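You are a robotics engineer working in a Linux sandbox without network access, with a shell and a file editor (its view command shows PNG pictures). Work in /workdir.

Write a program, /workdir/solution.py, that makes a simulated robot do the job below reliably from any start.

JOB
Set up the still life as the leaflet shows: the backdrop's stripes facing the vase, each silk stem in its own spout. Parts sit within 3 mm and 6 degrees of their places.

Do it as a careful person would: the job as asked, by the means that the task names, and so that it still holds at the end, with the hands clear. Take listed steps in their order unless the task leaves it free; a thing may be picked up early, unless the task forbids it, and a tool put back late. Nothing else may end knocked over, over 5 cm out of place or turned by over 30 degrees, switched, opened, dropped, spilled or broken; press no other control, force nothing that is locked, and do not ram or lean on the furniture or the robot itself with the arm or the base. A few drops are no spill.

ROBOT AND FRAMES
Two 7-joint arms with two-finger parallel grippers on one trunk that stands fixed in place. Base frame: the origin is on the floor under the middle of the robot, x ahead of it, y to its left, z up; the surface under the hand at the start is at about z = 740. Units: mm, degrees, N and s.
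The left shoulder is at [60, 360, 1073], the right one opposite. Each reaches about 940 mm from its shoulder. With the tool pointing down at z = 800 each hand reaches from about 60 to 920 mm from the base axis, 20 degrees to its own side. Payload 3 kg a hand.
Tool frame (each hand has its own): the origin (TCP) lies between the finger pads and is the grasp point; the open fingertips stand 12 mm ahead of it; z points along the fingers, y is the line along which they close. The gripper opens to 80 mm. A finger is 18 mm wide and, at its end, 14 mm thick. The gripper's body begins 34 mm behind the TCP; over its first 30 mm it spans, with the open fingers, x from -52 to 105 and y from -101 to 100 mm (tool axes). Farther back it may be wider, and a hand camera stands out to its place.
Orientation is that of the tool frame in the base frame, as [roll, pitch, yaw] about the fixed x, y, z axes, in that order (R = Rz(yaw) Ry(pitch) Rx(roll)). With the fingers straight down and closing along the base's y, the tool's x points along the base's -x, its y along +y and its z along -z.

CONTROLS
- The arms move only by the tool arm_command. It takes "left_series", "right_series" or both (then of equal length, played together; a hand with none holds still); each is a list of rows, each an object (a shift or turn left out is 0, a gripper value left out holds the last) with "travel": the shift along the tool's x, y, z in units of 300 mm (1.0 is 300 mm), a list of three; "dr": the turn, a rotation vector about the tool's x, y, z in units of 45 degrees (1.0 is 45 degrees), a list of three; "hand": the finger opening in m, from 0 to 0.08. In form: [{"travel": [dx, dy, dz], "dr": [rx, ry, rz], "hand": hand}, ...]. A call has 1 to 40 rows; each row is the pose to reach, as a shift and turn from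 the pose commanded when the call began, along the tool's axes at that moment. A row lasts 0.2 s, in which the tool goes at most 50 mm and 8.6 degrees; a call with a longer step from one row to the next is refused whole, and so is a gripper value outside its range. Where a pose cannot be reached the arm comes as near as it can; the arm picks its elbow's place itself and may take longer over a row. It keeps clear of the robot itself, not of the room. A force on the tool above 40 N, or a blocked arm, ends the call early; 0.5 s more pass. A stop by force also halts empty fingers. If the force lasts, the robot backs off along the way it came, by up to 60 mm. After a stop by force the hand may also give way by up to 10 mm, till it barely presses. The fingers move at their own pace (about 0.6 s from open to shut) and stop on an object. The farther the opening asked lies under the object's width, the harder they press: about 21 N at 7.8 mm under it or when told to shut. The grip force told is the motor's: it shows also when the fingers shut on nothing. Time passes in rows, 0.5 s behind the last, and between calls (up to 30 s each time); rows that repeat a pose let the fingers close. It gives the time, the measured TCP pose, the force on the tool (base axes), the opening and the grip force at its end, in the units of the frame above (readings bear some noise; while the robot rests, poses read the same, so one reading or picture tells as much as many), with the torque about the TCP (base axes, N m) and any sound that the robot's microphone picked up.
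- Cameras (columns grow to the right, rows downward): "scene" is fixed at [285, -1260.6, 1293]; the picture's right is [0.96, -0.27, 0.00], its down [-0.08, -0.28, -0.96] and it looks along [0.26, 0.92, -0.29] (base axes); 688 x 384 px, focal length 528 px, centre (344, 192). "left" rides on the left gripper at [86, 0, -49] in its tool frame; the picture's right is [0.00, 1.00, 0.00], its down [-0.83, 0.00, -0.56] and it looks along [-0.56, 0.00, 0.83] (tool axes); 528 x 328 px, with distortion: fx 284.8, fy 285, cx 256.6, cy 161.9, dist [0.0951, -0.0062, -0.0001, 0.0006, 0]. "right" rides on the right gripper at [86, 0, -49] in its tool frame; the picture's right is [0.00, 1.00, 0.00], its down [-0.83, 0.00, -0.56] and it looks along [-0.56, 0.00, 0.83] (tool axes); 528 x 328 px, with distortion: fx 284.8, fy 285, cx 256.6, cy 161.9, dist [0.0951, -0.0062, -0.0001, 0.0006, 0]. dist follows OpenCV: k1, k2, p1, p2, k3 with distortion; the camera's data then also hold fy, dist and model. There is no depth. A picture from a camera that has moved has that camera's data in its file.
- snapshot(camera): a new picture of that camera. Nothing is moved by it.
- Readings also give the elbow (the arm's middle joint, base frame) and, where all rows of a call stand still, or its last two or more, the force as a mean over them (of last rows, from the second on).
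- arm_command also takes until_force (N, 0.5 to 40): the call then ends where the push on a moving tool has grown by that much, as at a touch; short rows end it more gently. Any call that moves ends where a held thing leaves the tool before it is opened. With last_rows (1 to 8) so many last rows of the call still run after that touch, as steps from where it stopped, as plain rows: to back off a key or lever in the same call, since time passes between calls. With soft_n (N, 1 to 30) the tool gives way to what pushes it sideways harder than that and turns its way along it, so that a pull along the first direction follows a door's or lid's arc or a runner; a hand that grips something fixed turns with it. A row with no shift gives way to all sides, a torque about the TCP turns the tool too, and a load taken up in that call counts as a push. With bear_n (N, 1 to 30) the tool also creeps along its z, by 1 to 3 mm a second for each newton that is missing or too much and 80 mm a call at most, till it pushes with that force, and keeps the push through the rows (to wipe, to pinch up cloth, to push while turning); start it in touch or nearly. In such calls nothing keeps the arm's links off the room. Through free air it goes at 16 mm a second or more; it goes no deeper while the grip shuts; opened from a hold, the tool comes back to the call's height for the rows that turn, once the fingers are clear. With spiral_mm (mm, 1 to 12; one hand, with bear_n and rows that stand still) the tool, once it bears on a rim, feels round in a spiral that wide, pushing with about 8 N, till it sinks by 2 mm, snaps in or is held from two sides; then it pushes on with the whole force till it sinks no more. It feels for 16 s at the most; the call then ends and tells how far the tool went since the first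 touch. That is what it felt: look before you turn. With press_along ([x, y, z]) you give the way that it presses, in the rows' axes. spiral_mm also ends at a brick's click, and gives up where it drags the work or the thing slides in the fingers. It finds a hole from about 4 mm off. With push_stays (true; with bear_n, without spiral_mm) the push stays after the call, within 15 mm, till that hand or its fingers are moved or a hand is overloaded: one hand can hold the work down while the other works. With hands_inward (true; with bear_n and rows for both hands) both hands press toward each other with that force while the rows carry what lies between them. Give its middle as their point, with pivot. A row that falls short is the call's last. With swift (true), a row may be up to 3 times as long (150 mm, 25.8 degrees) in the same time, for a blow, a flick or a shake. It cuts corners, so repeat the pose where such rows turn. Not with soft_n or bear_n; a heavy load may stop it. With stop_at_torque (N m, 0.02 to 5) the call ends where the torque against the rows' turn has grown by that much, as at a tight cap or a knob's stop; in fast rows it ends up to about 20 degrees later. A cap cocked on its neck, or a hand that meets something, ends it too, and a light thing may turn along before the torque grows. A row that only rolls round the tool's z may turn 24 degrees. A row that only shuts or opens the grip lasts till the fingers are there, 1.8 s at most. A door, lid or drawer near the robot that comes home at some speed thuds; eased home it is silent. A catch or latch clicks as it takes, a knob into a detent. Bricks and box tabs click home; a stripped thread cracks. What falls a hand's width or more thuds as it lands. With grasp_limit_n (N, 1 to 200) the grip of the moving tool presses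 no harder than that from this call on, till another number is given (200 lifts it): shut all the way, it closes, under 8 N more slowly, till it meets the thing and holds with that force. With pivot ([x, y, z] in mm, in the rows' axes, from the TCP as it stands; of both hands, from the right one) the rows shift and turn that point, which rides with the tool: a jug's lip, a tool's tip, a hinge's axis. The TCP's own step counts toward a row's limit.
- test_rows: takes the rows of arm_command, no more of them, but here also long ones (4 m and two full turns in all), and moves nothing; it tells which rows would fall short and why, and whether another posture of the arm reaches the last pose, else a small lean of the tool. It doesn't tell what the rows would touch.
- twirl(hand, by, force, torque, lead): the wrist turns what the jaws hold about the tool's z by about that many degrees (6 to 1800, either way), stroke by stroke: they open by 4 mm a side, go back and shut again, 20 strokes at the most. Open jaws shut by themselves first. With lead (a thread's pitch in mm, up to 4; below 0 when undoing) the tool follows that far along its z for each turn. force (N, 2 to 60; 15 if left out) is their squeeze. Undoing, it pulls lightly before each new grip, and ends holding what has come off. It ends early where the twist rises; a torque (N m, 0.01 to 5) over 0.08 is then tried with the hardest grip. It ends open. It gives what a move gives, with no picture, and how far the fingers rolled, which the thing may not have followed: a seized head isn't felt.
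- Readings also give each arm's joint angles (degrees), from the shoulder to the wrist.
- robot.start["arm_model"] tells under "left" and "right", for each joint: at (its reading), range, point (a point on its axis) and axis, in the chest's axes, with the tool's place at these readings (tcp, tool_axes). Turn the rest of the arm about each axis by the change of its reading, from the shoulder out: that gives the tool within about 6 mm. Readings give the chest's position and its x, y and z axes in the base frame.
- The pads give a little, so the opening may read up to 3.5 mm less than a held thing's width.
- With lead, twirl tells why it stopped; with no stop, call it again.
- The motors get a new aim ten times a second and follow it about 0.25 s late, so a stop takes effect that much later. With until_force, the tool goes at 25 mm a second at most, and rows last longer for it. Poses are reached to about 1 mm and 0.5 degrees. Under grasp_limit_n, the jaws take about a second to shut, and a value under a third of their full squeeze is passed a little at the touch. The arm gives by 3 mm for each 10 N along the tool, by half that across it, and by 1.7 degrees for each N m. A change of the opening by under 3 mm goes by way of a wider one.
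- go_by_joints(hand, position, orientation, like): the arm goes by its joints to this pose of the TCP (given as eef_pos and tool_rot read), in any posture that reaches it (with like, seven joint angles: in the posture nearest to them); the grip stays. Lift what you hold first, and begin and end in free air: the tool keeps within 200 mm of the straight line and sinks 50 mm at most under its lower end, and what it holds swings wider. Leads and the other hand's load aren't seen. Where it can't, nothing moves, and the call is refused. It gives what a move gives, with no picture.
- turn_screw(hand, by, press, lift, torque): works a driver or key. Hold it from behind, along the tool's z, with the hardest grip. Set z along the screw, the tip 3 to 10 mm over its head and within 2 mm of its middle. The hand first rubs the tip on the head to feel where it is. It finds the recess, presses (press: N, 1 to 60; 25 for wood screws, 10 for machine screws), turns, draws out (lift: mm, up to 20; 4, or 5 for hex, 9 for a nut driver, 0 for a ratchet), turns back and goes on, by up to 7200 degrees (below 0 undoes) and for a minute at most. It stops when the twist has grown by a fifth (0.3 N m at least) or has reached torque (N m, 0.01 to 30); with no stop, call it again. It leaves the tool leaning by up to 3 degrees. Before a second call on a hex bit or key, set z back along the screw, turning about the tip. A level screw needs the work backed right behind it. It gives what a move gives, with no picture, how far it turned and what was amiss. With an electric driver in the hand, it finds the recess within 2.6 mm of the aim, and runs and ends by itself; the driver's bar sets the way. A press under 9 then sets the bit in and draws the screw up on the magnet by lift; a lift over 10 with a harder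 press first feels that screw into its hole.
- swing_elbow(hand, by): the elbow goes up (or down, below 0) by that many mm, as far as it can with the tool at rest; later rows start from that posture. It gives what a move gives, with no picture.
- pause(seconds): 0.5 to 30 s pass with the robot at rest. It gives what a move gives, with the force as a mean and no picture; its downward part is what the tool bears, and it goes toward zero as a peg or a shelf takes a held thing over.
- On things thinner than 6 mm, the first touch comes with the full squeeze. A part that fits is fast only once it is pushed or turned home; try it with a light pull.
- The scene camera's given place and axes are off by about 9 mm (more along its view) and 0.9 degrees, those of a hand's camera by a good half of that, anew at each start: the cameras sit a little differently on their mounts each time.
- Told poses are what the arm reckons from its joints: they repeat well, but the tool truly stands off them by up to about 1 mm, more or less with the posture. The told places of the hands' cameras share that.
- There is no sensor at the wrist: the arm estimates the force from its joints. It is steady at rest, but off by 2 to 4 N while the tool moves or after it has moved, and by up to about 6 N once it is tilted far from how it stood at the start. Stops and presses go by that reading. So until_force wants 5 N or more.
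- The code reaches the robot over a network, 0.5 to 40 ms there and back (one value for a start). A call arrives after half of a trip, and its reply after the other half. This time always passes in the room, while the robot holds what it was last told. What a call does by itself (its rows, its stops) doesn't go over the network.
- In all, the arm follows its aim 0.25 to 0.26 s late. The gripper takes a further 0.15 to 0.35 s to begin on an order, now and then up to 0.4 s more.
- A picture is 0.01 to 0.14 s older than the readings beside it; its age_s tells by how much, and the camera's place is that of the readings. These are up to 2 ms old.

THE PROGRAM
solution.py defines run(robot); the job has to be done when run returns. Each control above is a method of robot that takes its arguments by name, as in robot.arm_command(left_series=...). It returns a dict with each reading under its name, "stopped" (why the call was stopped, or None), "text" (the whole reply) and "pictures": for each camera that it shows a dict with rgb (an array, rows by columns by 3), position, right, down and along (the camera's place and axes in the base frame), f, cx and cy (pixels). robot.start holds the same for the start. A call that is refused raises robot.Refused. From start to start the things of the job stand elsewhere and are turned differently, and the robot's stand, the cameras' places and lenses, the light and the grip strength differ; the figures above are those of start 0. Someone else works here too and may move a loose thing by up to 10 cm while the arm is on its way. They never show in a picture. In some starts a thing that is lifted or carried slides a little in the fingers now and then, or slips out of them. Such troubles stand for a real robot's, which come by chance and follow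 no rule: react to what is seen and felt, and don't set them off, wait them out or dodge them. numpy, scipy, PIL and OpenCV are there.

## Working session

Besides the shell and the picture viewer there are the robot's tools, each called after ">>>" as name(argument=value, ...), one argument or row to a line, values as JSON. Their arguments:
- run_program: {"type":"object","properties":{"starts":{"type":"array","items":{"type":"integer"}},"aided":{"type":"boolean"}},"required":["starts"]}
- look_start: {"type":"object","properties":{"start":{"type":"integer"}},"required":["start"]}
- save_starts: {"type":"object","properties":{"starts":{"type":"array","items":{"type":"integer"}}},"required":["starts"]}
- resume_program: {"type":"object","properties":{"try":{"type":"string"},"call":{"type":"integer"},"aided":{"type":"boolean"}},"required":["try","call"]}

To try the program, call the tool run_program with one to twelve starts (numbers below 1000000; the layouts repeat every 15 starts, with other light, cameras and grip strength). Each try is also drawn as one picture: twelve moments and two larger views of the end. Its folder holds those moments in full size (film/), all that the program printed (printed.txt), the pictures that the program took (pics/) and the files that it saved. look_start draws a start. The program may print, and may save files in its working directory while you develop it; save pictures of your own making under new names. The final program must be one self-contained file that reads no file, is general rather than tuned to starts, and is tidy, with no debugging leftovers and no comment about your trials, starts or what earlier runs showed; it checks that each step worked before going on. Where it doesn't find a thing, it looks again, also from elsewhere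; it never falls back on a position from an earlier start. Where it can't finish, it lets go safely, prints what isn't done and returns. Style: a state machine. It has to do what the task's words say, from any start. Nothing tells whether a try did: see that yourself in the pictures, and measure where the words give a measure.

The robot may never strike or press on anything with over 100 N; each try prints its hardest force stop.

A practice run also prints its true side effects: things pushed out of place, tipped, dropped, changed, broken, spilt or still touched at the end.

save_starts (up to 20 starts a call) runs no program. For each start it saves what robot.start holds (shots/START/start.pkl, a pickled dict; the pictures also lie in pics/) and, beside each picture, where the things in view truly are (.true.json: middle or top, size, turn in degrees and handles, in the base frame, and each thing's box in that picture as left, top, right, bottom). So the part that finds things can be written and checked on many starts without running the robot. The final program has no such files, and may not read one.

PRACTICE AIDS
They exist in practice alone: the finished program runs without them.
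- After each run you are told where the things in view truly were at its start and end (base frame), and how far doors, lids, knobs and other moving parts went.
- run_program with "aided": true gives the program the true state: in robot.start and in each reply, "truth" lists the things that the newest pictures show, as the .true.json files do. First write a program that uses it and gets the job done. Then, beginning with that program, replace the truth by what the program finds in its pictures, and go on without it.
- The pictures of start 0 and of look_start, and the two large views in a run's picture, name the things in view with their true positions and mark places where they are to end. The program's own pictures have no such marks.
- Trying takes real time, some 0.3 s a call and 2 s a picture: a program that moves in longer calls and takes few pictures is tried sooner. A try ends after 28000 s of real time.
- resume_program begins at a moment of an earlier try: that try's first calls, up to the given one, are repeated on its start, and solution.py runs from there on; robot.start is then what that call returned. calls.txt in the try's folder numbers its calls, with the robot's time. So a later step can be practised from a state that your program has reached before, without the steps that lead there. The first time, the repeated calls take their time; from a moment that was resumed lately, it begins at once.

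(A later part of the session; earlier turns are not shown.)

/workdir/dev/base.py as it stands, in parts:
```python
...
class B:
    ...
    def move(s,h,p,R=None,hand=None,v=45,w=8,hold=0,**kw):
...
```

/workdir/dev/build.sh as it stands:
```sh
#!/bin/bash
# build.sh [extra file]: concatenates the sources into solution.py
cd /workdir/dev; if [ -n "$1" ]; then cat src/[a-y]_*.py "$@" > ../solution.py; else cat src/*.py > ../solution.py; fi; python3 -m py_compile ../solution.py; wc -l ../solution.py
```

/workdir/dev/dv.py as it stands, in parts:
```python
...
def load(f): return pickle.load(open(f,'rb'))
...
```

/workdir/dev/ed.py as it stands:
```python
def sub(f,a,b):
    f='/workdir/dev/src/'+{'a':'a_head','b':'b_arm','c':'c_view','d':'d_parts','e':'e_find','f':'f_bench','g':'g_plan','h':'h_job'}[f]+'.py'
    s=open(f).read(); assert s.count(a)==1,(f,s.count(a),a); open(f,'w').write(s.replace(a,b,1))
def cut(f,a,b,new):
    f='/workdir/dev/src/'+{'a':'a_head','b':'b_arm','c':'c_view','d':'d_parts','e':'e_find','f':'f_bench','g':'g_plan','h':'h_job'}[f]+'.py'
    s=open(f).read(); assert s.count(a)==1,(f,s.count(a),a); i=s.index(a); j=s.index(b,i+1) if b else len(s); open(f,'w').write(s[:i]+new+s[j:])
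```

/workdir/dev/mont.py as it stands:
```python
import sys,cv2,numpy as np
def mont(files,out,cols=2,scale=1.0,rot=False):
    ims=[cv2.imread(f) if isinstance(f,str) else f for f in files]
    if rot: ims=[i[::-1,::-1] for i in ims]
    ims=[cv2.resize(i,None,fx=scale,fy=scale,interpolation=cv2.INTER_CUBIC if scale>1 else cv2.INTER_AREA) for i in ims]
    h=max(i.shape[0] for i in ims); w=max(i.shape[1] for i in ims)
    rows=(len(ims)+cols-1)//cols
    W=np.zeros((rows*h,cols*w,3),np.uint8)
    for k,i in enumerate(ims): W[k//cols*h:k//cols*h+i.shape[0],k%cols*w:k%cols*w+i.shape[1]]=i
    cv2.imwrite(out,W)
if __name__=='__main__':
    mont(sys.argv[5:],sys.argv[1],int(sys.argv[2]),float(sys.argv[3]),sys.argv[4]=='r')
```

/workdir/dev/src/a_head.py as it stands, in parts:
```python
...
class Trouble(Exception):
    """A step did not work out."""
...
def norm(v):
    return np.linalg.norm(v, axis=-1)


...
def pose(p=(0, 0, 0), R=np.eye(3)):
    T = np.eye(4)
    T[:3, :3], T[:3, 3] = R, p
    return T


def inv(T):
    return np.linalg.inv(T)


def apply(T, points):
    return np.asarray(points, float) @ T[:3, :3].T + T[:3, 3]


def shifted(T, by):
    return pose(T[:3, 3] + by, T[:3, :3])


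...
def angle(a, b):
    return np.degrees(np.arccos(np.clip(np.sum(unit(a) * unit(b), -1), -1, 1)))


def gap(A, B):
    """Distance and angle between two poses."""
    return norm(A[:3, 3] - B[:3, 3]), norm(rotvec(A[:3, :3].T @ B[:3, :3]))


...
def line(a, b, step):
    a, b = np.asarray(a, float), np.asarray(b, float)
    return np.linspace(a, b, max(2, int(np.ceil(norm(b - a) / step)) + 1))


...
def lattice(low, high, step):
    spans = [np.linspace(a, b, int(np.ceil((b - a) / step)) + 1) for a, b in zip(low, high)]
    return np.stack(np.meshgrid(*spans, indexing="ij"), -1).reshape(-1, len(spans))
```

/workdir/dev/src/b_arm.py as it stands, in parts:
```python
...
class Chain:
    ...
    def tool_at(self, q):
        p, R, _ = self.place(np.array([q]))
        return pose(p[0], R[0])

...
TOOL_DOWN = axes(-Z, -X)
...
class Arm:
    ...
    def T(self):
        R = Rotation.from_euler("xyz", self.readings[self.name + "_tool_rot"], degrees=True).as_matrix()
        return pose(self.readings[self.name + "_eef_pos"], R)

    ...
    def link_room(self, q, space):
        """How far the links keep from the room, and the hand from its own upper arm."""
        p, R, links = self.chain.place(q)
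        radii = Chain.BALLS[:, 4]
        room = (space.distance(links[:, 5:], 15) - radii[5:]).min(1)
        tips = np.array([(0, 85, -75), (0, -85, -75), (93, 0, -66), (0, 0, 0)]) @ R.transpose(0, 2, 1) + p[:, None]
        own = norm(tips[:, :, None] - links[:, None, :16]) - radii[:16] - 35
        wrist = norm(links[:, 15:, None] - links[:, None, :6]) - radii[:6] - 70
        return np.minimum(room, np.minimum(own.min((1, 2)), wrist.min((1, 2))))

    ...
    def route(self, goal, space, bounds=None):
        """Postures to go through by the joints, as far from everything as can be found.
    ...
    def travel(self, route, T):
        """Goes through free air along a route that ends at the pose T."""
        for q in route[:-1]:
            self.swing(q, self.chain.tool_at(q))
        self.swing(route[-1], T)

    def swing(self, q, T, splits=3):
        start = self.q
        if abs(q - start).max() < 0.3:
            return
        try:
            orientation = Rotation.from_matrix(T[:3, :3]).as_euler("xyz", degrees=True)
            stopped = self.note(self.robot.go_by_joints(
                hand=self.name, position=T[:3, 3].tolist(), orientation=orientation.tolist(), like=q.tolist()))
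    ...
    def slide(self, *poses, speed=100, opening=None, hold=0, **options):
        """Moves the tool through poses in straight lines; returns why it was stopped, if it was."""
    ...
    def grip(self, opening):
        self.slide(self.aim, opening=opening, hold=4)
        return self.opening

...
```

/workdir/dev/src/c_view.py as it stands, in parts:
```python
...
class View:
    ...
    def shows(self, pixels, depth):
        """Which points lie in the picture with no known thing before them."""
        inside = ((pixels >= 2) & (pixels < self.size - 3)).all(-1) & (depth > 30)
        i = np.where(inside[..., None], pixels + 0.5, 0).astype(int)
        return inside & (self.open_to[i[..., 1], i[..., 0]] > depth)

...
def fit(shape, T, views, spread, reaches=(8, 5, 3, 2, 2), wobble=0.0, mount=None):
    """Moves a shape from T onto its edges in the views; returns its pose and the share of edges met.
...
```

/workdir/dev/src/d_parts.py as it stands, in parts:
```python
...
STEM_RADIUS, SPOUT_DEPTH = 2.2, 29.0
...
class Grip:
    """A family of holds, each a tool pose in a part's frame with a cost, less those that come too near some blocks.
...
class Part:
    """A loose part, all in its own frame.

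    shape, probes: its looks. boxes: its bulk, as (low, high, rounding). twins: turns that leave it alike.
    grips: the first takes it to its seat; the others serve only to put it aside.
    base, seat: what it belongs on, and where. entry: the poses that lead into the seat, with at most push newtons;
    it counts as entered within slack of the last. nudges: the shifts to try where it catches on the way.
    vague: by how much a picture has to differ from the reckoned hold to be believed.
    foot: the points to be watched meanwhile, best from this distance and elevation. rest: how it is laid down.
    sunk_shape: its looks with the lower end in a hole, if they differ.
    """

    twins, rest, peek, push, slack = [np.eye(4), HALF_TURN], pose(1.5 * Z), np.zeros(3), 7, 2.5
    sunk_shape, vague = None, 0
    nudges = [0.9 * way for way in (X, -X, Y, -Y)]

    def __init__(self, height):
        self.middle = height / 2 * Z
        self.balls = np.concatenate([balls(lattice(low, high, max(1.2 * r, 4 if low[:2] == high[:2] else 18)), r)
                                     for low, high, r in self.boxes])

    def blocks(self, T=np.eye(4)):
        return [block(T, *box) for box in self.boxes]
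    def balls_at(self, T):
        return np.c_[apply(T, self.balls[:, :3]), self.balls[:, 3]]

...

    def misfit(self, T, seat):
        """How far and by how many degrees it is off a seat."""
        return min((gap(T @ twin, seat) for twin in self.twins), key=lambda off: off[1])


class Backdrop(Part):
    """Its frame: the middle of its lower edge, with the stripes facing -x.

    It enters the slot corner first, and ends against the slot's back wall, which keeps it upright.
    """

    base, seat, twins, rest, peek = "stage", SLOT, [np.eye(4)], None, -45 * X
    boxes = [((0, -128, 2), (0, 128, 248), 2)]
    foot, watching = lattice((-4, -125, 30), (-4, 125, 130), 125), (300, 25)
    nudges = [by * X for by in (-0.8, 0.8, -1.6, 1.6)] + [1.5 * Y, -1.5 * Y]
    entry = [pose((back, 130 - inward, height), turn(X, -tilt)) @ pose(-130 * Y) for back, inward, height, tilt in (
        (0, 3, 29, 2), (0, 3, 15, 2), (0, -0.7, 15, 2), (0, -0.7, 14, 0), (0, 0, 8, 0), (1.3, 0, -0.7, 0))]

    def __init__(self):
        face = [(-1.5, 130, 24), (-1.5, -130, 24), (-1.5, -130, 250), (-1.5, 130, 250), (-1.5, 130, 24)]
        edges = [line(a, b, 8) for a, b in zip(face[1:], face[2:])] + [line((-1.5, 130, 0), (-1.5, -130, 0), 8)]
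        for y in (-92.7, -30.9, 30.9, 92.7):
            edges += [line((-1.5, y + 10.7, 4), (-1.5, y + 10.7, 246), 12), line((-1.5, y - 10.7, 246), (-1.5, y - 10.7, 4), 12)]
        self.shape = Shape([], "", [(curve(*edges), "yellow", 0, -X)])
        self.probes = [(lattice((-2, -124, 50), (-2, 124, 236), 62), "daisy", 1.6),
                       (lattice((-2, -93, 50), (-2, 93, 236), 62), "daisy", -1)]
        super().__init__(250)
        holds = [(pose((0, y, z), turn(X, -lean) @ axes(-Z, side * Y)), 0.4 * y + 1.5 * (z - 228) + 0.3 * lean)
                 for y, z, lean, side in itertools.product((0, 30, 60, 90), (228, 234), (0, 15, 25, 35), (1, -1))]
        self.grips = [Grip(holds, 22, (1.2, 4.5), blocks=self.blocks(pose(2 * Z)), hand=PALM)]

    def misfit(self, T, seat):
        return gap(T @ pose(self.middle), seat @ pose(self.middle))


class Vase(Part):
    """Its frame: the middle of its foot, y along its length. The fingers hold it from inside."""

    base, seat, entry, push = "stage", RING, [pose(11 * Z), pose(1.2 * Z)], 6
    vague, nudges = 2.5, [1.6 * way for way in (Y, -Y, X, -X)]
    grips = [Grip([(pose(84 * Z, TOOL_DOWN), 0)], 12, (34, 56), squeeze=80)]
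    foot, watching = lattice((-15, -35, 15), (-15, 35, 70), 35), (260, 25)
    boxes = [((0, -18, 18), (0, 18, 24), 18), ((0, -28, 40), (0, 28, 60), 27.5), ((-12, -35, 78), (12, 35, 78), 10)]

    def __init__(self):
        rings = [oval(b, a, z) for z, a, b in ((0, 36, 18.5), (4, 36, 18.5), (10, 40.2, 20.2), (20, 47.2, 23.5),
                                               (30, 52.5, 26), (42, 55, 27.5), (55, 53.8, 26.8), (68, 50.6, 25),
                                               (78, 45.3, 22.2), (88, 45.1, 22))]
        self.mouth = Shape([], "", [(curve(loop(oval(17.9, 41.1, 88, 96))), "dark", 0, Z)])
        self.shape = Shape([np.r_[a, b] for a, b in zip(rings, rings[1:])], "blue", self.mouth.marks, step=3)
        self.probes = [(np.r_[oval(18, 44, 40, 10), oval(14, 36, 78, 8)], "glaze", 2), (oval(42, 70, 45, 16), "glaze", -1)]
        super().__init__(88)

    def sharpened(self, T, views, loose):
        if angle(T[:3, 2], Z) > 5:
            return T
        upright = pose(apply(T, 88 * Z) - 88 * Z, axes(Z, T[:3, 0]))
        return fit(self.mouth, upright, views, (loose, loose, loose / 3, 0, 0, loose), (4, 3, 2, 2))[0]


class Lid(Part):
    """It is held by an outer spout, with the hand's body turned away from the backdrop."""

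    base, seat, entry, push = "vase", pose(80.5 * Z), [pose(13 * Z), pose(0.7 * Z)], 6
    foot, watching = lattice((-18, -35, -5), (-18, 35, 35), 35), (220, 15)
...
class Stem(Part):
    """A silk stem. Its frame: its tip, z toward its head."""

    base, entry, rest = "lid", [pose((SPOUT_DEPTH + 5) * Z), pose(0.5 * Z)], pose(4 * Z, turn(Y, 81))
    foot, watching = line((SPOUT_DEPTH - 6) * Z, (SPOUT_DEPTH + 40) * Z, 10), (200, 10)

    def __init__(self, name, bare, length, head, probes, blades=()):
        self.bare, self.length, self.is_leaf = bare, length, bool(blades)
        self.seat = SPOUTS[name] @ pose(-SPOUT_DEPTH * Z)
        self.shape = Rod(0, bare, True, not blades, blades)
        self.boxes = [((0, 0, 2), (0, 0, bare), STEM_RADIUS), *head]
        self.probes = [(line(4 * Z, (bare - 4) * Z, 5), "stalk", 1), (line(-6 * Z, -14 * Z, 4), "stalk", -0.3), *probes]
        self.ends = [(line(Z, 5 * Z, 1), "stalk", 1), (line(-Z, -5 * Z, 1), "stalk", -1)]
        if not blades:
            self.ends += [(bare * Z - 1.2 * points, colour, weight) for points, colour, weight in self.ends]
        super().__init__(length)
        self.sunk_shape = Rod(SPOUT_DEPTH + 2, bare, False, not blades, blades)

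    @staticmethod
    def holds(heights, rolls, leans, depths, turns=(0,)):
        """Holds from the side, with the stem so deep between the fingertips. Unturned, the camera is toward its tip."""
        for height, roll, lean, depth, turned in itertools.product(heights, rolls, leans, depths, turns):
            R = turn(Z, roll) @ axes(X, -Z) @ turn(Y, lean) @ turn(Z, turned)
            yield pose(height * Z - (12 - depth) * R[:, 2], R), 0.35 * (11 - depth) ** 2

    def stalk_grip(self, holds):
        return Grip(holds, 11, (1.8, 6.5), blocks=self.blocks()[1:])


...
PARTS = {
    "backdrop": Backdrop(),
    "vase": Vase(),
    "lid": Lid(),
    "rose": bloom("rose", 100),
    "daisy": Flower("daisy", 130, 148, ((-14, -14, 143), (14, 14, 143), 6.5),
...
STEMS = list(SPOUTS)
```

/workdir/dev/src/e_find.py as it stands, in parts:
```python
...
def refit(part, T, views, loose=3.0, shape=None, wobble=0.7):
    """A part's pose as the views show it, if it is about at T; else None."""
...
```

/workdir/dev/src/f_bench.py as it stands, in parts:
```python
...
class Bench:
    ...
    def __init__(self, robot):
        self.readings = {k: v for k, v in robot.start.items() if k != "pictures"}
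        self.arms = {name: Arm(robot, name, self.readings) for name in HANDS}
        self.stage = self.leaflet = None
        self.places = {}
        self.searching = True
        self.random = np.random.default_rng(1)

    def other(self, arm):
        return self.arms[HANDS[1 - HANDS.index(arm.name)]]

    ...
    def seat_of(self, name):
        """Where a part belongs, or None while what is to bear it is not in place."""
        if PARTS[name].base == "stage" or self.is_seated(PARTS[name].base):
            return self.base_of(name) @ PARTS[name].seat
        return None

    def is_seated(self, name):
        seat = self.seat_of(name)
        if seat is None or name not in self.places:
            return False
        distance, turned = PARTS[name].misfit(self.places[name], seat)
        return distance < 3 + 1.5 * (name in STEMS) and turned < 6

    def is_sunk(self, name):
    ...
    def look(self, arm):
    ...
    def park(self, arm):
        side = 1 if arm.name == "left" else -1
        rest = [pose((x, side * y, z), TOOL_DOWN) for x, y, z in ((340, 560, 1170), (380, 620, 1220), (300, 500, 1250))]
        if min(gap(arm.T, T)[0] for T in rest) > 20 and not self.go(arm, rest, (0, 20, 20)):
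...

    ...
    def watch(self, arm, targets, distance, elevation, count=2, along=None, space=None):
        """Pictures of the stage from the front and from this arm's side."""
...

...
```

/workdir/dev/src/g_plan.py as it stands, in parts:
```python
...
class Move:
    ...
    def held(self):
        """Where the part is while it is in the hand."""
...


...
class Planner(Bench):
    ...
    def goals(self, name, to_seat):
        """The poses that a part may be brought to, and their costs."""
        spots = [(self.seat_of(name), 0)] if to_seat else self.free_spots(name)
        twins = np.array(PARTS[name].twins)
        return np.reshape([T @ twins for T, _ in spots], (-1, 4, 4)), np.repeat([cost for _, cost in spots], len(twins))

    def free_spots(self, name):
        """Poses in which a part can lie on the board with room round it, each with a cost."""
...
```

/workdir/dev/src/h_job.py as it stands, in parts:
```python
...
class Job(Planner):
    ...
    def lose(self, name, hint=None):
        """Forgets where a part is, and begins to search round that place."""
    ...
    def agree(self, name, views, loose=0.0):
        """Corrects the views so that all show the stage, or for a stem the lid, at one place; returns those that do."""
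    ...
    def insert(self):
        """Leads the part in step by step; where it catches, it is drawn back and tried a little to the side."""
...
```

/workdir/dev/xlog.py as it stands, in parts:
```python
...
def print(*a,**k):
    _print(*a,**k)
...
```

```bash
cd /workdir/dev; cat src/h_job.py; cat xlog.py; cat ed.py; cat lg
```

```text
# ---------------------------------------------------------------- the job

class Job(Planner):
    """The state machine. Each state is a method that does one step, checks it and returns the next state."""

    MOST_MOVES, MOST_SEARCHES, MOST_TROUBLES = 14, 9, 40

    def __init__(self, robot):
        super().__init__(robot)
        self.robot = robot
        self.calibrated, self.reviewed = [], False
        self.move, self.holding, self.way_back = None, False, []
        self.views, self.hints = [], []
        self.moves = self.searches = self.troubles = self.entries = 0

    def run(self):
        state = self.survey
        while state:
            try:
                state = state()
            except (Trouble, self.robot.Refused) as why:
                print(f"{state.__name__}: {why}")
                self.troubles += 1
                state = self.recover if self.troubles < self.MOST_TROUBLES else self.finish

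    # ------------------------------------------------ finding and choosing

    def survey(self):
        if self.stage is None:
            self.find_stage()
        for arm in self.arms.values():
            if arm.name not in self.calibrated:
                self.views += self.calibrate(arm)
                self.calibrated.append(arm.name)
        return self.search

    def search(self):
        """Looks for the parts whose places are unknown: where there is a hint of one, else all over the table."""
        missing = [name for name in PARTS if name not in self.places]
        self.searches += 1
        if self.hints:
            spot = self.hints.pop(0)
            self.views += self.look_round(self.nearest_arm(spot), spot[None], 300, count=3)
            self.identify(missing, self.views)
        else:
            self.searching = True
            views = self.overview(20 * (self.searches > 1))
            self.views = self.views[-20:] + views
            self.identify(missing, self.views)
            if any(name not in self.places for name in STEMS):
                self.hints = green_spots(views, self.stage, self.places)
        return self.choose

    def choose(self):
        """Takes the leaflet's next step, or what has to be done to make way for it."""
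        missing = [name for name in PARTS if name not in self.places]
        if missing and self.searches < self.MOST_SEARCHES:
            return self.search
        self.searching, self.views, self.hints, self.move = False, [], [], None
        name = next((name for name in PARTS if not self.is_seated(name)), None)
        if name is None:
            return self.finish if self.reviewed else self.review
        self.moves += 1
        if name in missing or self.moves > self.MOST_MOVES:
            return self.finish
        self.move = self.next_move(name)
        return self.inspect_part

    def inspect_part(self):
        """Measures the part from close by and plans again for the place found."""
        name, arm = self.move.name, self.move.arm
        self.views = self.inspect(name, arm)
        if not self.views:
            return self.lose(name)
        if self.is_seated(name):
            return self.choose
        move = self.plan(name, self.move.to_seat, [arm])
        if move is None or self.move.to_seat and any(self.plan(other, False) for other in self.in_the_way(name)):
            return self.choose
        self.move = move
        return self.fetch

    def lose(self, name, hint=None):
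        """Forgets where a part is, and begins to search round that place."""
        print(f"the {name} is not where it should be")
        for arm in self.arms.values():
            self.park(arm)
        T = self.places.pop(name, None)
        spot = hint if T is None else apply(T, PARTS[name].middle)
        self.move, self.views, self.searches, self.searching = None, [], 0, True
        self.hints = [np.r_[spot[:2], STAGE_HEIGHT + 10]]
        return self.search

    # ------------------------------------------------ taking and carrying

    def fetch(self):
        """Brings the hand before the part and has a last look at it."""
        move, arm = self.move, self.move.arm
        self.park(self.other(arm))
        arm.grip(move.grip.opening)
        self.travel(arm, move.posture, move.pick_path(move.start)[0])
        view, shape = self.clear_of_stems([self.look(arm)], move.name)[0], self.shape_of(move.name)
        told = view.T
        seen = refit(move.part, move.start, self.views + [view], 1.5, shape)
        met = [] if seen is None else edges_met(shape or move.part.shape, seen, view)
        if sum(met) < 5 + 0.25 * len(met):
            return self.lose(move.name)
        seen = told @ inv(view.T) @ seen
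        if isinstance(move.part, Leaf):
            seen = min((seen @ twin for twin in move.part.twins), key=lambda T: gap(T, move.start)[1])
        move.start = self.places[move.name] = seen
        return self.grasp

    def travel(self, arm, posture, T):
        """Goes to a pose; a load stays low and over the board."""
        bounds = apply(self.stage, [(-150, -330, 0), (120, 330, 230)]) if self.holding else None
        route = arm.route(posture, self.space(arm), bounds)
        if route is None:
            raise Trouble(f"the {arm.name} arm finds no free way")
        arm.travel(route, T)

    def grasp(self):
        move, arm, grip = self.move, self.move.arm, self.move.grip
        at = move.start @ move.hold
        self.tried[move.name].append(at)
        shifts = np.linspace(-2, 2, 9)
        outside = self.space(without=move.name).hand_room([at @ pose(s * Y) for s in shifts], finger_balls(grip.opening))
        aside = pose(shifts[np.argmax(np.minimum(outside, 3.3 - abs(shifts)) - 0.1 * abs(shifts))] * Y)
        _, ready, at, lifted = (T @ aside for T in move.pick_path(move.start))
        self.way_back = [ready]
        arm.slide(ready, ready @ pose(15 * Z), speed=80, hold=2)
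        if arm.slide(arm.aiming_at(at), speed=25, hold=2, until_force=7):
            if gap(arm.T, at)[0] > 3:
                raise Trouble(f"the hand meets something on its way to the {move.name}")
            arm.slide(arm.T @ pose(-0.8 * Z), speed=10)
        if not grip.width[0] < arm.grip(grip.squeeze) < grip.width[1]:
            raise Trouble(f"the fingers read {arm.opening} mm on the {move.name}")
        move.hold, self.holding, self.entries = inv(self.places.pop(move.name)) @ arm.T @ inv(aside), True, 0
        arm.load = move.part.balls_at(inv(move.hold))
        move.taken_at, self.way_back = at, [lifted]
        self.carry_along(lifted, speed=50)
        move.lifted_posture, self.way_back = arm.q, []
        return self.carry

    def still_held(self):
        return self.move.grip.width[0] < self.move.arm.opening < self.move.grip.width[1]

    def carry_along(self, *poses, **options):
        stopped = self.move.arm.slide(*poses, **options)
        if stopped or not self.still_held():
            raise Trouble(f"the {self.move.name} does not come along: {stopped}")

    def carry(self):
        move, arm = self.move, self.move.arm
        self.park(self.other(arm))
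        move.to_seat = move.to_seat and self.aim_at_goal(move)
        if not move.to_seat and not self.aim_at_goal(move):
            move.goal, move.posture = move.taken_at @ inv(move.hold), move.lifted_posture
        self.travel(arm, move.posture, move.place_path(move.goal)[0])
        if not self.still_held():
            raise Trouble(f"the {move.name} has slipped out")
        return self.align if move.to_seat else self.lay_down

    def lay_down(self):
        move, arm = self.move, self.move.arm
        arrival, over, at, _ = move.place_path(move.goal)
        self.way_back = [arrival]
        if arm.slide(over, at, speed=25, hold=2, until_force=6):
            arm.slide(shifted(arm.T, 0.7 * Z), speed=10)
        self.release()
        return self.choose if self.inspect(move.name, arm) else self.lose(move.name)

    def release(self):
        move, arm = self.move, self.move.arm
        self.places[move.name], self.holding, arm.load = move.held, False, NOTHING
        self.way_back = [arm.T @ pose(-50 * Z)]
        arm.grip(move.grip.opening)
        if arm.slide(*self.way_back, speed=50):
            raise Trouble(f"the hand does not come clear of the {move.name}")
        self.way_back = []

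    # ------------------------------------------------ seating

    def agree(self, name, views, loose=0.0):
        """Corrects the views so that all show the stage, or for a stem the lid, at one place; returns those that do."""
        base, shape, T = ("lid", PARTS["lid"].shape, self.base_of(name)) if name in STEMS else ("stage", STAGE, self.stage)
        loose, views = loose * (name in STEMS), self.clear_of_stems(views, name)
        T, _ = fit(shape, T, views, (loose, loose, 0, 0, 0, loose), wobble=1.2)
        views = [view for view in views if edges_met(shape, T, view).sum() > 35]
        if not views:
            raise Trouble(f"the {base} is not to be seen at its place")
        if loose:
            self.places[base] = T
        return views

    def measure_hold(self, views):
        move = self.move
        T = refit(move.part, move.held, views, 3, wobble=0)
        if T is None or len(views) < 2:
            raise Trouble(f"the {move.name} is not to be made out in the hand")
        T = min((T @ twin for twin in move.part.twins), key=lambda T: gap(T, move.held)[1])
        if max(gap(T, move.held)[0], angle(T[:3, 2], move.held[:3, 2])) > move.part.vague:
            move.hold = inv(T) @ move.arm.T
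        move.arm.load = move.part.balls_at(inv(move.hold))
        seats = self.seat_of(move.name) @ np.array(move.part.twins)
        move.goal = min(seats, key=lambda seat: gap(seat, move.goal)[1])

    def align(self):
        """The other hand's camera watches from two sides while the part is brought in line over its seat."""
        move, arm, watcher = self.move, self.move.arm, self.other(self.move.arm)
        path = move.place_path(move.goal)
        postures = arm.trace(arm.q, [arm.T, *path])
        sweep = np.concatenate([arm.body(q) for q in ([arm.q] if postures is None else postures)])
        arm.settle()
        first = self.watch(watcher, apply(move.goal, move.part.foot), *move.part.watching,
                           along=move.goal[:3, 2] if move.name in STEMS else None, space=Space(self.space().blocks, sweep))
        first = self.agree(move.name, first + [self.look(arm)], 1.0)
        self.measure_hold(first)
        first_tool = arm.T
        if not np.isfinite(crowding(self.space(), (move.goal @ move.hold)[None], move.grip.opening)[0]):
            move.to_seat = False
            return self.carry
        self.way_back = [path[0]]
        for _ in range(4):
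            self.carry_along(arm.aiming_at(move.place_path(move.goal)[1]), speed=20, hold=3, until_force=7)
            carried = [view.carried(arm.T @ inv(first_tool)) for view in first]
            self.measure_hold(self.agree(move.name, [self.look(watcher), self.look(arm)]) + carried[:1])
            distance, turned = gap(move.held, move.goal @ move.part.entry[0])
            if distance < 1.6 and turned < 1.5:
                return self.insert
        raise Trouble(f"the {move.name} does not come in line")

    def insert(self):
        """Leads the part in step by step; where it catches, it is drawn back and tried a little to the side."""
        move, arm, part = self.move, self.move.arm, self.move.part
        self.way_back = [move.goal @ part.entry[0] @ move.hold] + self.way_back
        for start, end in zip(part.entry, part.entry[1:]):
            goal = move.goal
            for nudge in [None, *part.nudges]:
                move.goal = goal if nudge is None else goal @ pose(nudge)
                before, after = (arm.aiming_at(move.goal @ step @ move.hold) for step in (start, end))
                if nudge is not None:
                    self.carry_along(before, speed=15, hold=2)
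                stopped = arm.slide(before, after, speed=9, hold=2, until_force=part.push)
                if not self.still_held():
                    raise Trouble(f"the {move.name} has slipped out")
                if not stopped or end is part.entry[-1] and gap(arm.T, after)[0] < part.slack:
                    break
            else:
                raise Trouble(f"the {move.name} does not go in")
        self.release()
        return self.check

    def check(self):
        """Looks whether the part has stayed in its seat."""
        move, watcher = self.move, self.other(self.move.arm)
        views = [self.look(watcher), self.look(move.arm)]
        self.park(move.arm)
        views += self.watch(watcher, apply(move.goal, move.part.foot), *move.part.watching, count=1)
        T = refit(move.part, self.places[move.name], self.agree(move.name, views), 2, move.part.sunk_shape, wobble=0)
        if T is None:
            return self.lose(move.name)
        self.places[move.name] = T
        if self.is_seated(move.name):
            self.moves = self.searches = 0
        return self.choose

    def review(self):
        """A last look at the whole, from either side."""
        self.reviewed = True
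        return self.choose

    # ------------------------------------------------ when something has gone wrong, and the end

    def recover(self):
        """Draws back, and goes on from what the fingers and the pictures tell."""
        if len(self.calibrated) < 2:
            return self.survey
        move, way_back, self.way_back = self.move, self.way_back, []
        if move is None:
            return self.choose
        arm = move.arm
        lost = self.holding and not self.still_held()
        if lost:
            self.holding, arm.load = False, NOTHING
        if way_back and not self.holding:
            arm.grip(move.grip.opening)
        if way_back:
            arm.slide(*way_back, speed=30)
        if lost:
            return self.lose(move.name, apply(move.held, move.part.middle))
        if self.holding:
            self.entries += 1
            self.failures[move.name, arm.name] += move.to_seat and self.entries == 3
            move.to_seat &= self.entries < 3
            return self.carry if self.entries < 8 else self.finish
        return self.choose

    def let_go(self):
        """Lowers the part till it rests on something, and leaves it there."""
        arm = self.move.arm
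        for _ in range(4):
            if arm.slide(shifted(arm.aim, -100 * Z), speed=25, until_force=6):
                break
        self.release()

    def finish(self):
        for arm in self.arms.values():
            try:
                if self.holding:
                    self.let_go()
                self.park(arm)
            except (Trouble, self.robot.Refused) as why:
                print(why)
        undone = [name for name in PARTS if self.stage is None or not self.is_seated(name)]
        print("Not in place: " + ", ".join(undone) if undone else "The still life is set up.")


def run(robot):
    Job(robot).run()


import pickle,time,os,traceback
np.set_printoptions(suppress=True,precision=2,linewidth=200)
_T0=time.time(); FITS=[]; TRUTH={}; JOB=[None]; NAMES={id(STAGE):'stage',id(LEAFLET):'leaflet'}; NV=[0]
for _n,_p in PARTS.items(): NAMES[id(_p.sunk_shape)]=_n+"_seated"; NAMES[id(getattr(_p,"mouth",0))]="mouth"; NAMES[id(_p.shape)]=_n
def _d(*a): print('  .',*a,file=DBG); DBG.flush()
DBG=open('debug.txt','w')
_print=print
def print(*a,**k):
    _print(*a,**k)
    if 'file' not in k: _print('!!',*a,file=DBG)
def _rel(T):
    j=JOB[0]; T=T if j.stage is None else inv(j.stage)@T
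    return f'{T[:3,3].round(1)} z{T[:3,2].round(3)} y{T[:3,1].round(2)}'
def slim(v):
    d=dict(v.__dict__); d['channels']={}; d['raw']=v.raw.astype(np.uint8); d['open_to']=v.open_to.astype(np.float16); return d
_look=Arm.look
def _l(self,*a):
    v=_look(self,*a); v.hand=self.name; v.tool=self.T; v.n=NV[0]; NV[0]+=1
    pickle.dump(slim(v),open(f'v{v.n:03}.pkl','wb'))
    s=v.T[:3,2]; _d(f'view {v.n} {self.name} az{np.degrees(np.arctan2(s[1],s[0])):.0f} el{-np.degrees(np.arcsin(s[2])):.0f} eye',(v.eye-(0 if JOB[0].stage is None else JOB[0].stage[:3,3])).round())
    return v
Arm.look=_l
_fit=fit
def fit(shape,T,views,spread,*a,**k):
    before=[v.T for v in views]; r=_fit(shape,T,views,spread,*a,**k); nm=NAMES.get(id(shape),'rod')
    FITS.append(dict(name=nm,T0=T,T=r[0],share=r[1],views=[v.n for v in views],before=before,after=[v.T for v in views],white=[v.white for v in views],state=STATE[0]))
    if STATE[0] not in('survey','search'):
        _d(f'fit#{len(FITS)-1} {nm} v{[v.n for v in views]} sh{r[1]:.2f} met{[int(edges_met(shape,r[0],v).sum()) for v in views]} d{(inv(T)@r[0])[:3,3].round(1)} r{rotvec(inv(T)@r[0]).round(1)}',_rel(r[0]))
    return r
STATE=['']; CALLS=[0]
class Spy:
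    def __init__(s,r): s.r=r; s.Refused=r.Refused; s.start=r.start
    def __getattr__(s,n):
        f=getattr(s.r,n)
        def g(**k):
            CALLS[0]+=1
            try: r=f(**k)
            except s.Refused as e: _d('REFUSED',n,str(e)[:150]); raise
            for t in r.get('truth') or []: TRUTH[t['name']]=t
            if n=='arm_command':
                h='left' if 'left_series' in k else 'right'
                _d(f'#{CALLS[0]} cmd {h} rows{len(k[h+"_series"])} op{r[h+"_opening"]} F{r[h+"_contact_force"]} M{r[h+"_wrist_torque"]}',r.get('stopped') or '',r.get('sound') or '')
            elif n=='go_by_joints' and JOB[0].holding and JOB[0].move.arm.name==k['hand']:
                a=JOB[0].move.arm; a.note(r); _d(f'#{CALLS[0]} carry to',apply(inv(JOB[0].stage)@a.T,a.load[:,:3].mean(0)).round(),r.get('stopped') or '',r.get('sound') or '')
            elif r.get('stopped') or r.get('sound'): _d(f'#{CALLS[0]}',n,r.get('stopped'),r.get('sound'))
            return r
        return g
def _wrap(n):
    f=getattr(Job,n)
    def g(self):
        STATE[0]=n; m=self.move
        _print(f'{n} #{CALLS[0]} t{self.readings["time"]:.0f} r{time.time()-_T0:.0f} cpu{time.process_time():.0f}',f'{m.name} {m.arm.name} {"seat" if m.to_seat else "ASIDE"} c{m.cost:.0f} o{m.grip.opening} hold{m.hold[:3,3].round(1)} z{m.hold[:3,2].round(2)}' if m and n in('inspect_part','fetch','carry','insert') else '',file=DBG)
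        if n=='choose':
            for k,T in self.places.items():
                if SEEN.get(k) is not T and (k not in SEEN or gap(SEEN[k],T)[0]>1): _d('place',k,_rel(T),'SEATED' if self.is_seated(k) else '',np.round(PARTS[k].misfit(T,self.seat_of(k)),1) if self.seat_of(k) is not None else '')
                SEEN[k]=T
        if n in('choose','finish'): pickle.dump(dict(fits=FITS,stage=self.stage,leaflet=self.leaflet,places=self.places),open('fits.pkl','wb'))
        if n=='choose': pickle.dump(dict(stage=self.stage,leaflet=self.leaflet,places=self.places,tried=self.tried,arms={h:(a.mount,a.white,a.home,a.aim) for h,a in self.arms.items()},model=self.robot.start['arm_model']),open(f'state{CALLS[0]:03}.pkl','wb'))
        return f(self)
    g.__name__=n; setattr(Job,n,g)
SEEN={}
for _n in 'survey search choose inspect_part fetch grasp carry lay_down align insert check review recover finish'.split(): _wrap(_n)
def run(robot):
    st=None
    if os.path.exists('/workdir/dev/resume.txt') and 'arm_model' not in robot.start:
        st=pickle.load(open(open('/workdir/dev/resume.txt').read().strip(),'rb')); robot.start['arm_model']=st['model']
    j=JOB[0]=Job(Spy(robot))
    if st:
        j.stage,j.leaflet,j.places,j.tried=st['stage'],st['leaflet'],st['places'],st['tried']; j.calibrated=list(HANDS)
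        for h,a in j.arms.items(): a.mount,a.white,a.home,a.aim=st['arms'][h]
        j.survey=j.choose
    try: j.run()
    except Exception: print(traceback.format_exc())
    pickle.dump(dict(fits=FITS,stage=j.stage,leaflet=j.leaflet,places=j.places),open('fits.pkl','wb'))
    _print('stage',j.stage[:3,3],'calls',CALLS[0],'real',round(time.time()-_T0))
def sub(f,a,b):
    f='/workdir/dev/src/'+{'a':'a_head','b':'b_arm','c':'c_view','d':'d_parts','e':'e_find','f':'f_bench','g':'g_plan','h':'h_job'}[f]+'.py'
    s=open(f).read(); assert s.count(a)==1,(f,s.count(a),a); open(f,'w').write(s.replace(a,b,1))
def cut(f,a,b,new):
    f='/workdir/dev/src/'+{'a':'a_head','b':'b_arm','c':'c_view','d':'d_parts','e':'e_find','f':'f_bench','g':'g_plan','h':'h_job'}[f]+'.py'
    s=open(f).read(); assert s.count(a)==1,(f,s.count(a),a); i=s.index(a); j=s.index(b,i+1) if b else len(s); open(f,'w').write(s[:i]+new+s[j:])
#!/bin/bash
# lg RUN from-pattern lines [width]
awk -v p="$2" '$0~p{f=1} f' /workdir/runs/*$1/debug.txt | grep -v 'fit#.* rod ' | sed 's/  */ /g; s/\[ /[/g; s/ \]/]/g; s/stopped in row/STOP row/; s/the force on the tool changed by as much as was asked.*//' | head -$3 | cut -c1-${4:-130}
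```

```bash
cd /workdir/dev; cat > /tmp/e1.py <<'EOF'
import sys; sys.path.insert(0,'/workdir/dev')
from ed import *
# 1 vase grip, believed
sub('d','''    vague: by how much a picture has to differ from the reckoned hold to be believed.
''','''    tolerance: the distance and angle within which it is left in its seat.
''')
sub('d','''    sunk_shape, vague = None, 0
''','''    sunk_shape, tolerance = None, (2.2, 3.0)
''')
sub('d','''    def misfit(self, T, seat):
        """How far and by''','''    def believed(self, seen, reckoned):
        """Where it is in the hand, from what the pictures show and what the hold lets one expect."""
        return seen

    def misfit(self, T, seat):
        """How far and by''')
sub('d','''    vague, nudges = 2.5, [1.6 * way for way in (Y, -Y, X, -X)]
    grips = [Grip([(pose(84 * Z, TOOL_DOWN), 0)], 12, (34, 56), squeeze=80)]
''','''    nudges = [1.6 * way for way in (Y, -Y, X, -X)]
    grips = [Grip([(pose(84 * Z, TOOL_DOWN), 0)], 12, (36, 44.2), squeeze=45)]
''')
sub('d','''        return fit(self.mouth, upright, views, (loose, loose, loose / 3, 0, 0, loose), (4, 3, 2, 2))[0]
''','''        return fit(self.mouth, upright, views, (loose, loose, loose / 3, 0, 0, loose), (4, 3, 2, 2))[0]

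    def believed(self, seen, reckoned):
        """The fingers centre it more exactly than its glossy outline shows."""
        off = seen[:3, 3] - reckoned[:3, 3]
        return seen if norm(off[:2]) > 4 or angle(seen[:3, 2], reckoned[:3, 2]) > 4 else shifted(reckoned, off[2] * Z)
''')
sub('d','(0, 0, 8, 0), (1.3, 0, -0.7, 0))]','(0, 0, 8, 0), (0.5, 0, -0.7, 0))]')
sub('d','''    foot, watching = lattice((-4, -125, 30), (-4, 125, 130), 125), (300, 25)
''','''    foot, watching, tolerance = lattice((-4, -125, 30), (-4, 125, 130), 125), (300, 25), (2.3, 2.0)
''')
sub('d','''    foot, watching = line((SPOUT_DEPTH - 6) * Z, (SPOUT_DEPTH + 40) * Z, 10), (200, 10)
''','''    foot, watching, tolerance = line((SPOUT_DEPTH - 6) * Z, (SPOUT_DEPTH + 40) * Z, 10), (200, 10), (3.5, 5.5)
''')
sub('h','''        if max(gap(T, move.held)[0], angle(T[:3, 2], move.held[:3, 2])) > move.part.vague:
            move.hold = inv(T) @ move.arm.T
        move.arm.load = move.part.balls_at(inv(move.hold))
        seats = self.seat_of(move.name) @ np.array(move.part.twins)
        move.goal = min(seats, key=lambda seat: gap(seat, move.goal)[1])
''','''        move.hold = inv(move.part.believed(T, move.held)) @ move.arm.T
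        move.arm.load = move.part.balls_at(inv(move.hold))
        seats = self.goals(move.name, True)[0]
        if not len(seats):
            raise Trouble(f"the {move.part.base} has left its place")
        move.goal = min(seats, key=lambda seat: gap(seat, move.goal)[1])
''')
sub('g','''        spots = [(self.seat_of(name), 0)] if to_seat else self.free_spots(name)
''','''        spots = [(T, 0) for T in [self.seat_of(name)] if T is not None] if to_seat else self.free_spots(name)
''')
# 2 short swings with a load
sub('b','''        """Goes through free air along a route that ends at the pose T."""
        for q in route[:-1]:
            self.swing(q, self.chain.tool_at(q))
        self.swing(route[-1], T)
''','''        """Goes through free air along a route that ends at the pose T.

        A load goes in short swings, since on long ones the robot may choose a way of its own.
        """
        stops = []
        for a, b in zip([self.q] + route, route):
            count = int(abs(b - a).max() // 45) + 1 if len(self.load) else 1
            stops += list(np.linspace(a, b, count + 1)[1:])
        for q in stops[:-1]:
            self.swing(q, self.chain.tool_at(q))
        self.swing(route[-1], T)
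''')
sub('b','''        """How far the links keep from the room, and the hand from its own upper arm."""''','''        """How far the links keep from the room, and the hand with its load from its own arm."""''')
sub('b','''        tips = np.array([(0, 85, -75), (0, -85, -75), (93, 0, -66), (0, 0, 0)]) @ R.transpose(0, 2, 1) + p[:, None]
''','''        tips = np.r_[[(0, 85, -75), (0, -85, -75), (93, 0, -66), (0, 0, 0)], self.load[::len(self.load) // 12 + 1, :3]]
        tips = tips @ R.transpose(0, 2, 1) + p[:, None]
''')
# 3 release
sub('h','''        arm.grip(move.grip.opening)
        if arm.slide(*self.way_back, speed=50):''','''        arm.grip(arm.opening + 3.2 * np.sign(move.grip.opening - arm.opening))
        arm.grip(move.grip.opening)
        if arm.slide(*self.way_back, speed=50):''')
# 4 tolerances
sub('f','''        self.places = {}
''','''        self.places = {}
        self.leeway = dict.fromkeys(PARTS, 1.0)
''')
sub('f','''        seat = self.seat_of(name)
        if seat is None or name not in self.places:
            return False
        distance, turned = PARTS[name].misfit(self.places[name], seat)
        return distance < 3 + 1.5 * (name in STEMS) and turned < 6
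''','''        return (self.misfit(name) < self.leeway[name] * np.array(PARTS[name].tolerance)).all()

    def misfit(self, name):
        seat = self.seat_of(name)
        return np.full(2, np.inf) if seat is None or name not in self.places else PARTS[name].misfit(self.places[name], seat)
''')
sub('h','''        views = [self.look(watcher), self.look(move.arm)]
        self.park(move.arm)
        views += self.watch(watcher, apply(move.goal, move.part.foot), *move.part.watching, count=1)
''','''        views = [self.look(move.arm)]
        self.park(move.arm)
        views += self.watch(watcher, apply(move.goal, move.part.foot), *move.part.watching,
                            along=move.goal[:3, 2] if move.name in STEMS else None)
''')
sub('h','''        if self.is_seated(move.name):
            self.moves = self.searches = 0
        return self.choose
''','''        if self.is_seated(move.name):
            self.moves = self.searches = 0
            self.leeway[move.name] *= 1.6
        else:
            self.leeway[move.name] *= 1.12
        return self.choose
''')
EOF
python3 /tmp/e1.py; cat t10.py; cat x10.py | head -60
```

```text
from dv import *
import sys
class FakeRobot:
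    def __init__(s,k): s.start=load(f'/workdir/shots/{k}/start.pkl')
NM={'rose':'silk rose','daisy':'silk daisy','poppy':'silk poppy'}
LAY=load('layouts.pkl')
for k in map(int,sys.argv[1:]) if sys.argv[1:] else range(15):
    b=Planner(FakeRobot(k)); b.stage,b.leaflet,P=LAY[k]; b.places=dict(P); b.searching=False; txt=[]
    if k==12:
        b.places['daisy']=b.stage@pose((4,274.6,-13),axes((.973,-.225,.052),-Z)); b.places['poppy']=b.stage@pose((-71,386,-28),axes((.10,-.14,.985),-X))
    for name in PARTS:
        for _ in range(5):
            t=time.time()
            try: m=b.next_move(name)
            except Trouble as e: txt.append(f'FAIL {name}'); b.places[name]=b.seat_of(name); break
            g=m.hold
            txt.append(f"{m.name}{'' if m.to_seat else '->ASIDE'} {m.arm.name[0]} {m.cost:.0f}"+(f" o{m.grip.opening} s{g[2,3]:.0f} b{-np.degrees(np.arcsin(g[2,2])):.0f}" if m.name in STEMS else '')+f" {time.time()-t:.0f}s")
            b.places[m.name]=m.goal
            if m.to_seat: break
    print(k,*txt,sep=' | ',flush=True)


import pickle
np.set_printoptions(suppress=True,precision=0,linewidth=200)
def run(robot):
    st=pickle.load(open('/workdir/runs/019_start229/state356.pkl','rb')); robot.start['arm_model']=st['model']
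    b=Planner(robot); b.stage,b.leaflet,b.places=st['stage'],st['leaflet'],st['places']; b.searching=False
    arm=b.arms['right']; print('left',b.arms['left'].T[:3,3],b.arms['left'].q)
    def go(q):
        T=arm.chain.tool_at(q); t=arm.readings['time']; q0=arm.q
        try: r=robot.go_by_joints(hand='right',position=T[:3,3].tolist(),orientation=Rotation.from_matrix(T[:3,:3]).as_euler('xyz',degrees=True).tolist(),like=list(map(float,q)))
        except robot.Refused as e: return 'R'+str(e)[:6]
        arm.note(r); return '%.0f/%+.1f%s'%(abs(arm.q-q).max(),r['time']-t-.7-abs(arm.q-q0).max()/43,'STOP' if r['stopped'] else '')
    a=np.array([15.2,31.3,2,113.4,-.6,38.2,16.1]); c=np.array([53,10.6,-7.5,134.1,-132.8,54.7,-186.3])
    for d1,d2 in ((0,-35),(-40,-35),(0,-20)):
        d=np.array([d1,d2,0,0,0,0,0.]); print(d1,d2,'to',go(a+d),'there',go(c+d),'back',go(a+d),'split',[go(a+d+s*(c-a)) for s in (.25,.5,.75,1)],go(a+d))
    q=a+[-20,-35,0,0,0,0,0]
    for q6 in (60,45,38,25,10):
        q[5]=q6; q[6]=16; x=go(q); q[6]=-186; print(q6,x,'sweep',go(q),arm.opening)
```

```bash
cd /workdir/dev; cat > /tmp/e2.py <<'EOF'
import sys; sys.path.insert(0,'/workdir/dev')
from ed import *
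sub('h','self.leeway[move.name] *= 1.6','self.leeway[move.name] *= 1.4')
sub('d','(300, 25), (2.3, 2.0)','(300, 25), (2.2, 2.0)')
sub('d','sunk_shape, tolerance = None, (2.2, 3.0)','sunk_shape, tolerance = None, (2.5, 3.5)')
cut('h','''        """A last look at the whole, from either side."""''','''    # ------------------------------------------------ when something''','''        """A last look at the whole from either side; what has left its seat is taken up again."""
        self.reviewed, views = True, []
        for arm in self.arms.values():
            self.park(self.other(arm))
            views += self.watch(arm, apply(self.stage, lattice((-22, -70, 70), (-22, 70, 210), 70)), 270, 15)
        for name, part in PARTS.items():
            T = refit(part, self.places[name], self.agree(name, views), 1, part.sunk_shape, wobble=0)
            if T is None:
                return self.lose(name)
            self.places[name] = T
        return self.choose

''')
EOF
python3 /tmp/e2.py; cat dv.py | head -30; ./build.sh xlog.py; (timeout 550 python3 t10.py 9 & timeout 550 python3 t10.py 12 2; wait)
```

```text
import pickle,glob,json,os,time
for _f in sorted(glob.glob('/workdir/dev/src/[a-y]_*.py')): exec(compile(open(_f).read(),_f,'exec'))
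np.set_printoptions(suppress=True,precision=2,linewidth=170)
from mont import mont
def load(f): return pickle.load(open(f,'rb'))
def draw(view,items,s=2,crop=None):
    im=cv2.resize(np.clip(view.raw,0,255).astype(np.uint8)[:,:,::-1],None,fx=s,fy=s,interpolation=cv2.INTER_CUBIC)
    allp=[]
    for shape,T in items:
        for pts,al,col,w in shape.features(view,T):
            px=view.project(pts); px=px[view.shows(px,view.depth(pts))]; allp.append(px)
            for p in px: cv2.circle(im,tuple(np.round(((p+.5)*s-.5)*8).astype(int)),6,(0,0,255) if w==0 else (255,0,0),-1,cv2.LINE_AA,3)
    if crop:
        c=np.concatenate(allp); c=((c.min(0)+c.max(0))/2*s).astype(int); x=np.clip(c[0]-crop[0]//2,0,im.shape[1]-crop[0]); y=np.clip(c[1]-crop[1]//2,0,im.shape[0]-crop[1]); im=im[y:y+crop[1],x:x+crop[0]]
    return im
def rect(v,o,a,b,n,m,step):
    g=np.array(o,float)+np.arange(n)[None,:,None]*step*np.array(a,float)+np.arange(m)[:,None,None]*step*np.array(b,float)
    uv=v.project(g).astype(np.float32); return cv2.remap(np.clip(v.raw,0,255).astype(np.uint8),uv[...,0],uv[...,1],cv2.INTER_CUBIC)[:,:,::-1]
def grid(im,step,s=10):
    im=im.copy(); n=int(round(s/step)); o=im.copy()
    for k in range(0,im.shape[1],n): o[:,k]=(0,0,255) if k//n%5==0 else (255,255,0)
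    for k in range(0,im.shape[0],n): o[k,:]=(0,0,255) if k//n%5==0 else (255,255,0)
    return cv2.addWeighted(im,.7,o,.3,0)
def shapefit(make,par,T,views,names=None,iters=4,reach=2.5,fixed=()):
    """offline: refine shape parameters"""
    par=np.array(par,float)
    for it in range(iters):
        JJ=[];rr=[];ww=[]
        for v in views:
            base=list(make(par).features(v,T))
2173 ../solution.py
9 | backdrop l 173 1s | vase r 40 0s | lid r 55 0s | FAIL rose | daisy l 108 o11 s73 b10 1s | poppy r 102 o11 s67 b10 0s | sprig r 127 o11 s65 b24 0s | fern l 97 o11 s65 b24 0s
12 | poppy->ASIDE l 95 o11 s104 b24 2s | backdrop l 116 0s | vase r 46 0s | lid r 55 0s | rose l 159 o11 s74 b10 0s | FAIL daisy | poppy r 72 o11 s65 b10 0s | sprig r 128 o11 s65 b24 0s | fern l 103 o11 s65 b24 0s
2 | backdrop l 114 0s | vase r 53 0s | lid r 57 0s | rose l 89 o11 s66 b10 0s | daisy->ASIDE r 65 o11 s113 b-0 2s | daisy r 90 o11 s53 b20 1s | poppy r 119 o11 s74 b10 0s | sprig r 133 o11 s65 b24 0s | fern l 85 o11 s65 b24 0s
```

```bash
cd /workdir/dev; cat > t27.py <<'EOF'
from dv import *
import sys
LAY=load('layouts.pkl')
for k in (9,12):
    st,lf,P=LAY[k]; print(k,st[:3,3])
    for n,T in P.items():
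        R=inv(st)@T; print('  ',n,R[:3,3].round(0),R[:3,2].round(2),'abs',T[:3,3].round(0))
EOF
python3 t27.py; ls /workdir/shots/9/pics /workdir/shots/12/pics; python3 mont.py /tmp/m.png 2 1.4 n /workdir/shots/9/pics/*scene.png /workdir/shots/12/pics/*scene.png /workdir/shots/9/pics/*left.png /workdir/shots/12/pics/*left.png
```

```text
9 [753.9  -74.85 768.89]
   backdrop [-50. 334. -16.] [0.   0.04 1.  ] abs [703. 259. 753.]
   vase [-132.  -47.  -17.] [ 0.01 -0.    1.  ] abs [ 622. -122.  752.]
   lid [ -32. -223.  -13.] [-0.    0.01  1.  ] abs [ 722. -298.  756.]
   rose [116.  92. -14.] [0.21 0.98 0.06] abs [870.  17. 755.]
   poppy [-254.  120.  -18.] [0.97 0.15 0.16] abs [499.  45. 751.]
   daisy [-240.  -40.  -21.] [0.52 0.83 0.19] abs [ 514. -116.  748.]
   sprig [-110.  225.   -9.] [-0.02 -0.    1.  ] abs [644. 150. 760.]
   fern [ 11. 225. -13.] [-0.01  0.    1.  ] abs [764. 150. 756.]
12 [754.33  25.45 767.9 ]
   backdrop [-52. 335. -15.] [0.   0.04 1.  ] abs [701. 360. 753.]
   vase [ -32. -325.  -17.] [ 0.02 -0.01  1.  ] abs [ 724. -300.  751.]
   lid [-132.  -11.  -16.] [-0.01  0.    1.  ] abs [622.  14. 752.]
   rose [-112.  129.  -13.] [-1.   -0.07  0.04] abs [642. 154. 755.]
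   sprig [-110.  226.   -9.] [-0.02  0.    1.  ] abs [644. 251. 759.]
   fern [ 12. 225. -13.] [-0.01  0.    1.  ] abs [765. 251. 755.]
/workdir/shots/12/pics:
000_left.json
000_left.png
000_left.true.json
000_right.json
000_right.png
000_right.true.json
000_scene.json
000_scene.png
000_scene.true.json

/workdir/shots/9/pics:
000_left.json
000_left.png
000_left.true.json
000_right.json
000_right.png
000_right.true.json
000_scene.json
000_scene.png
000_scene.true.json
```

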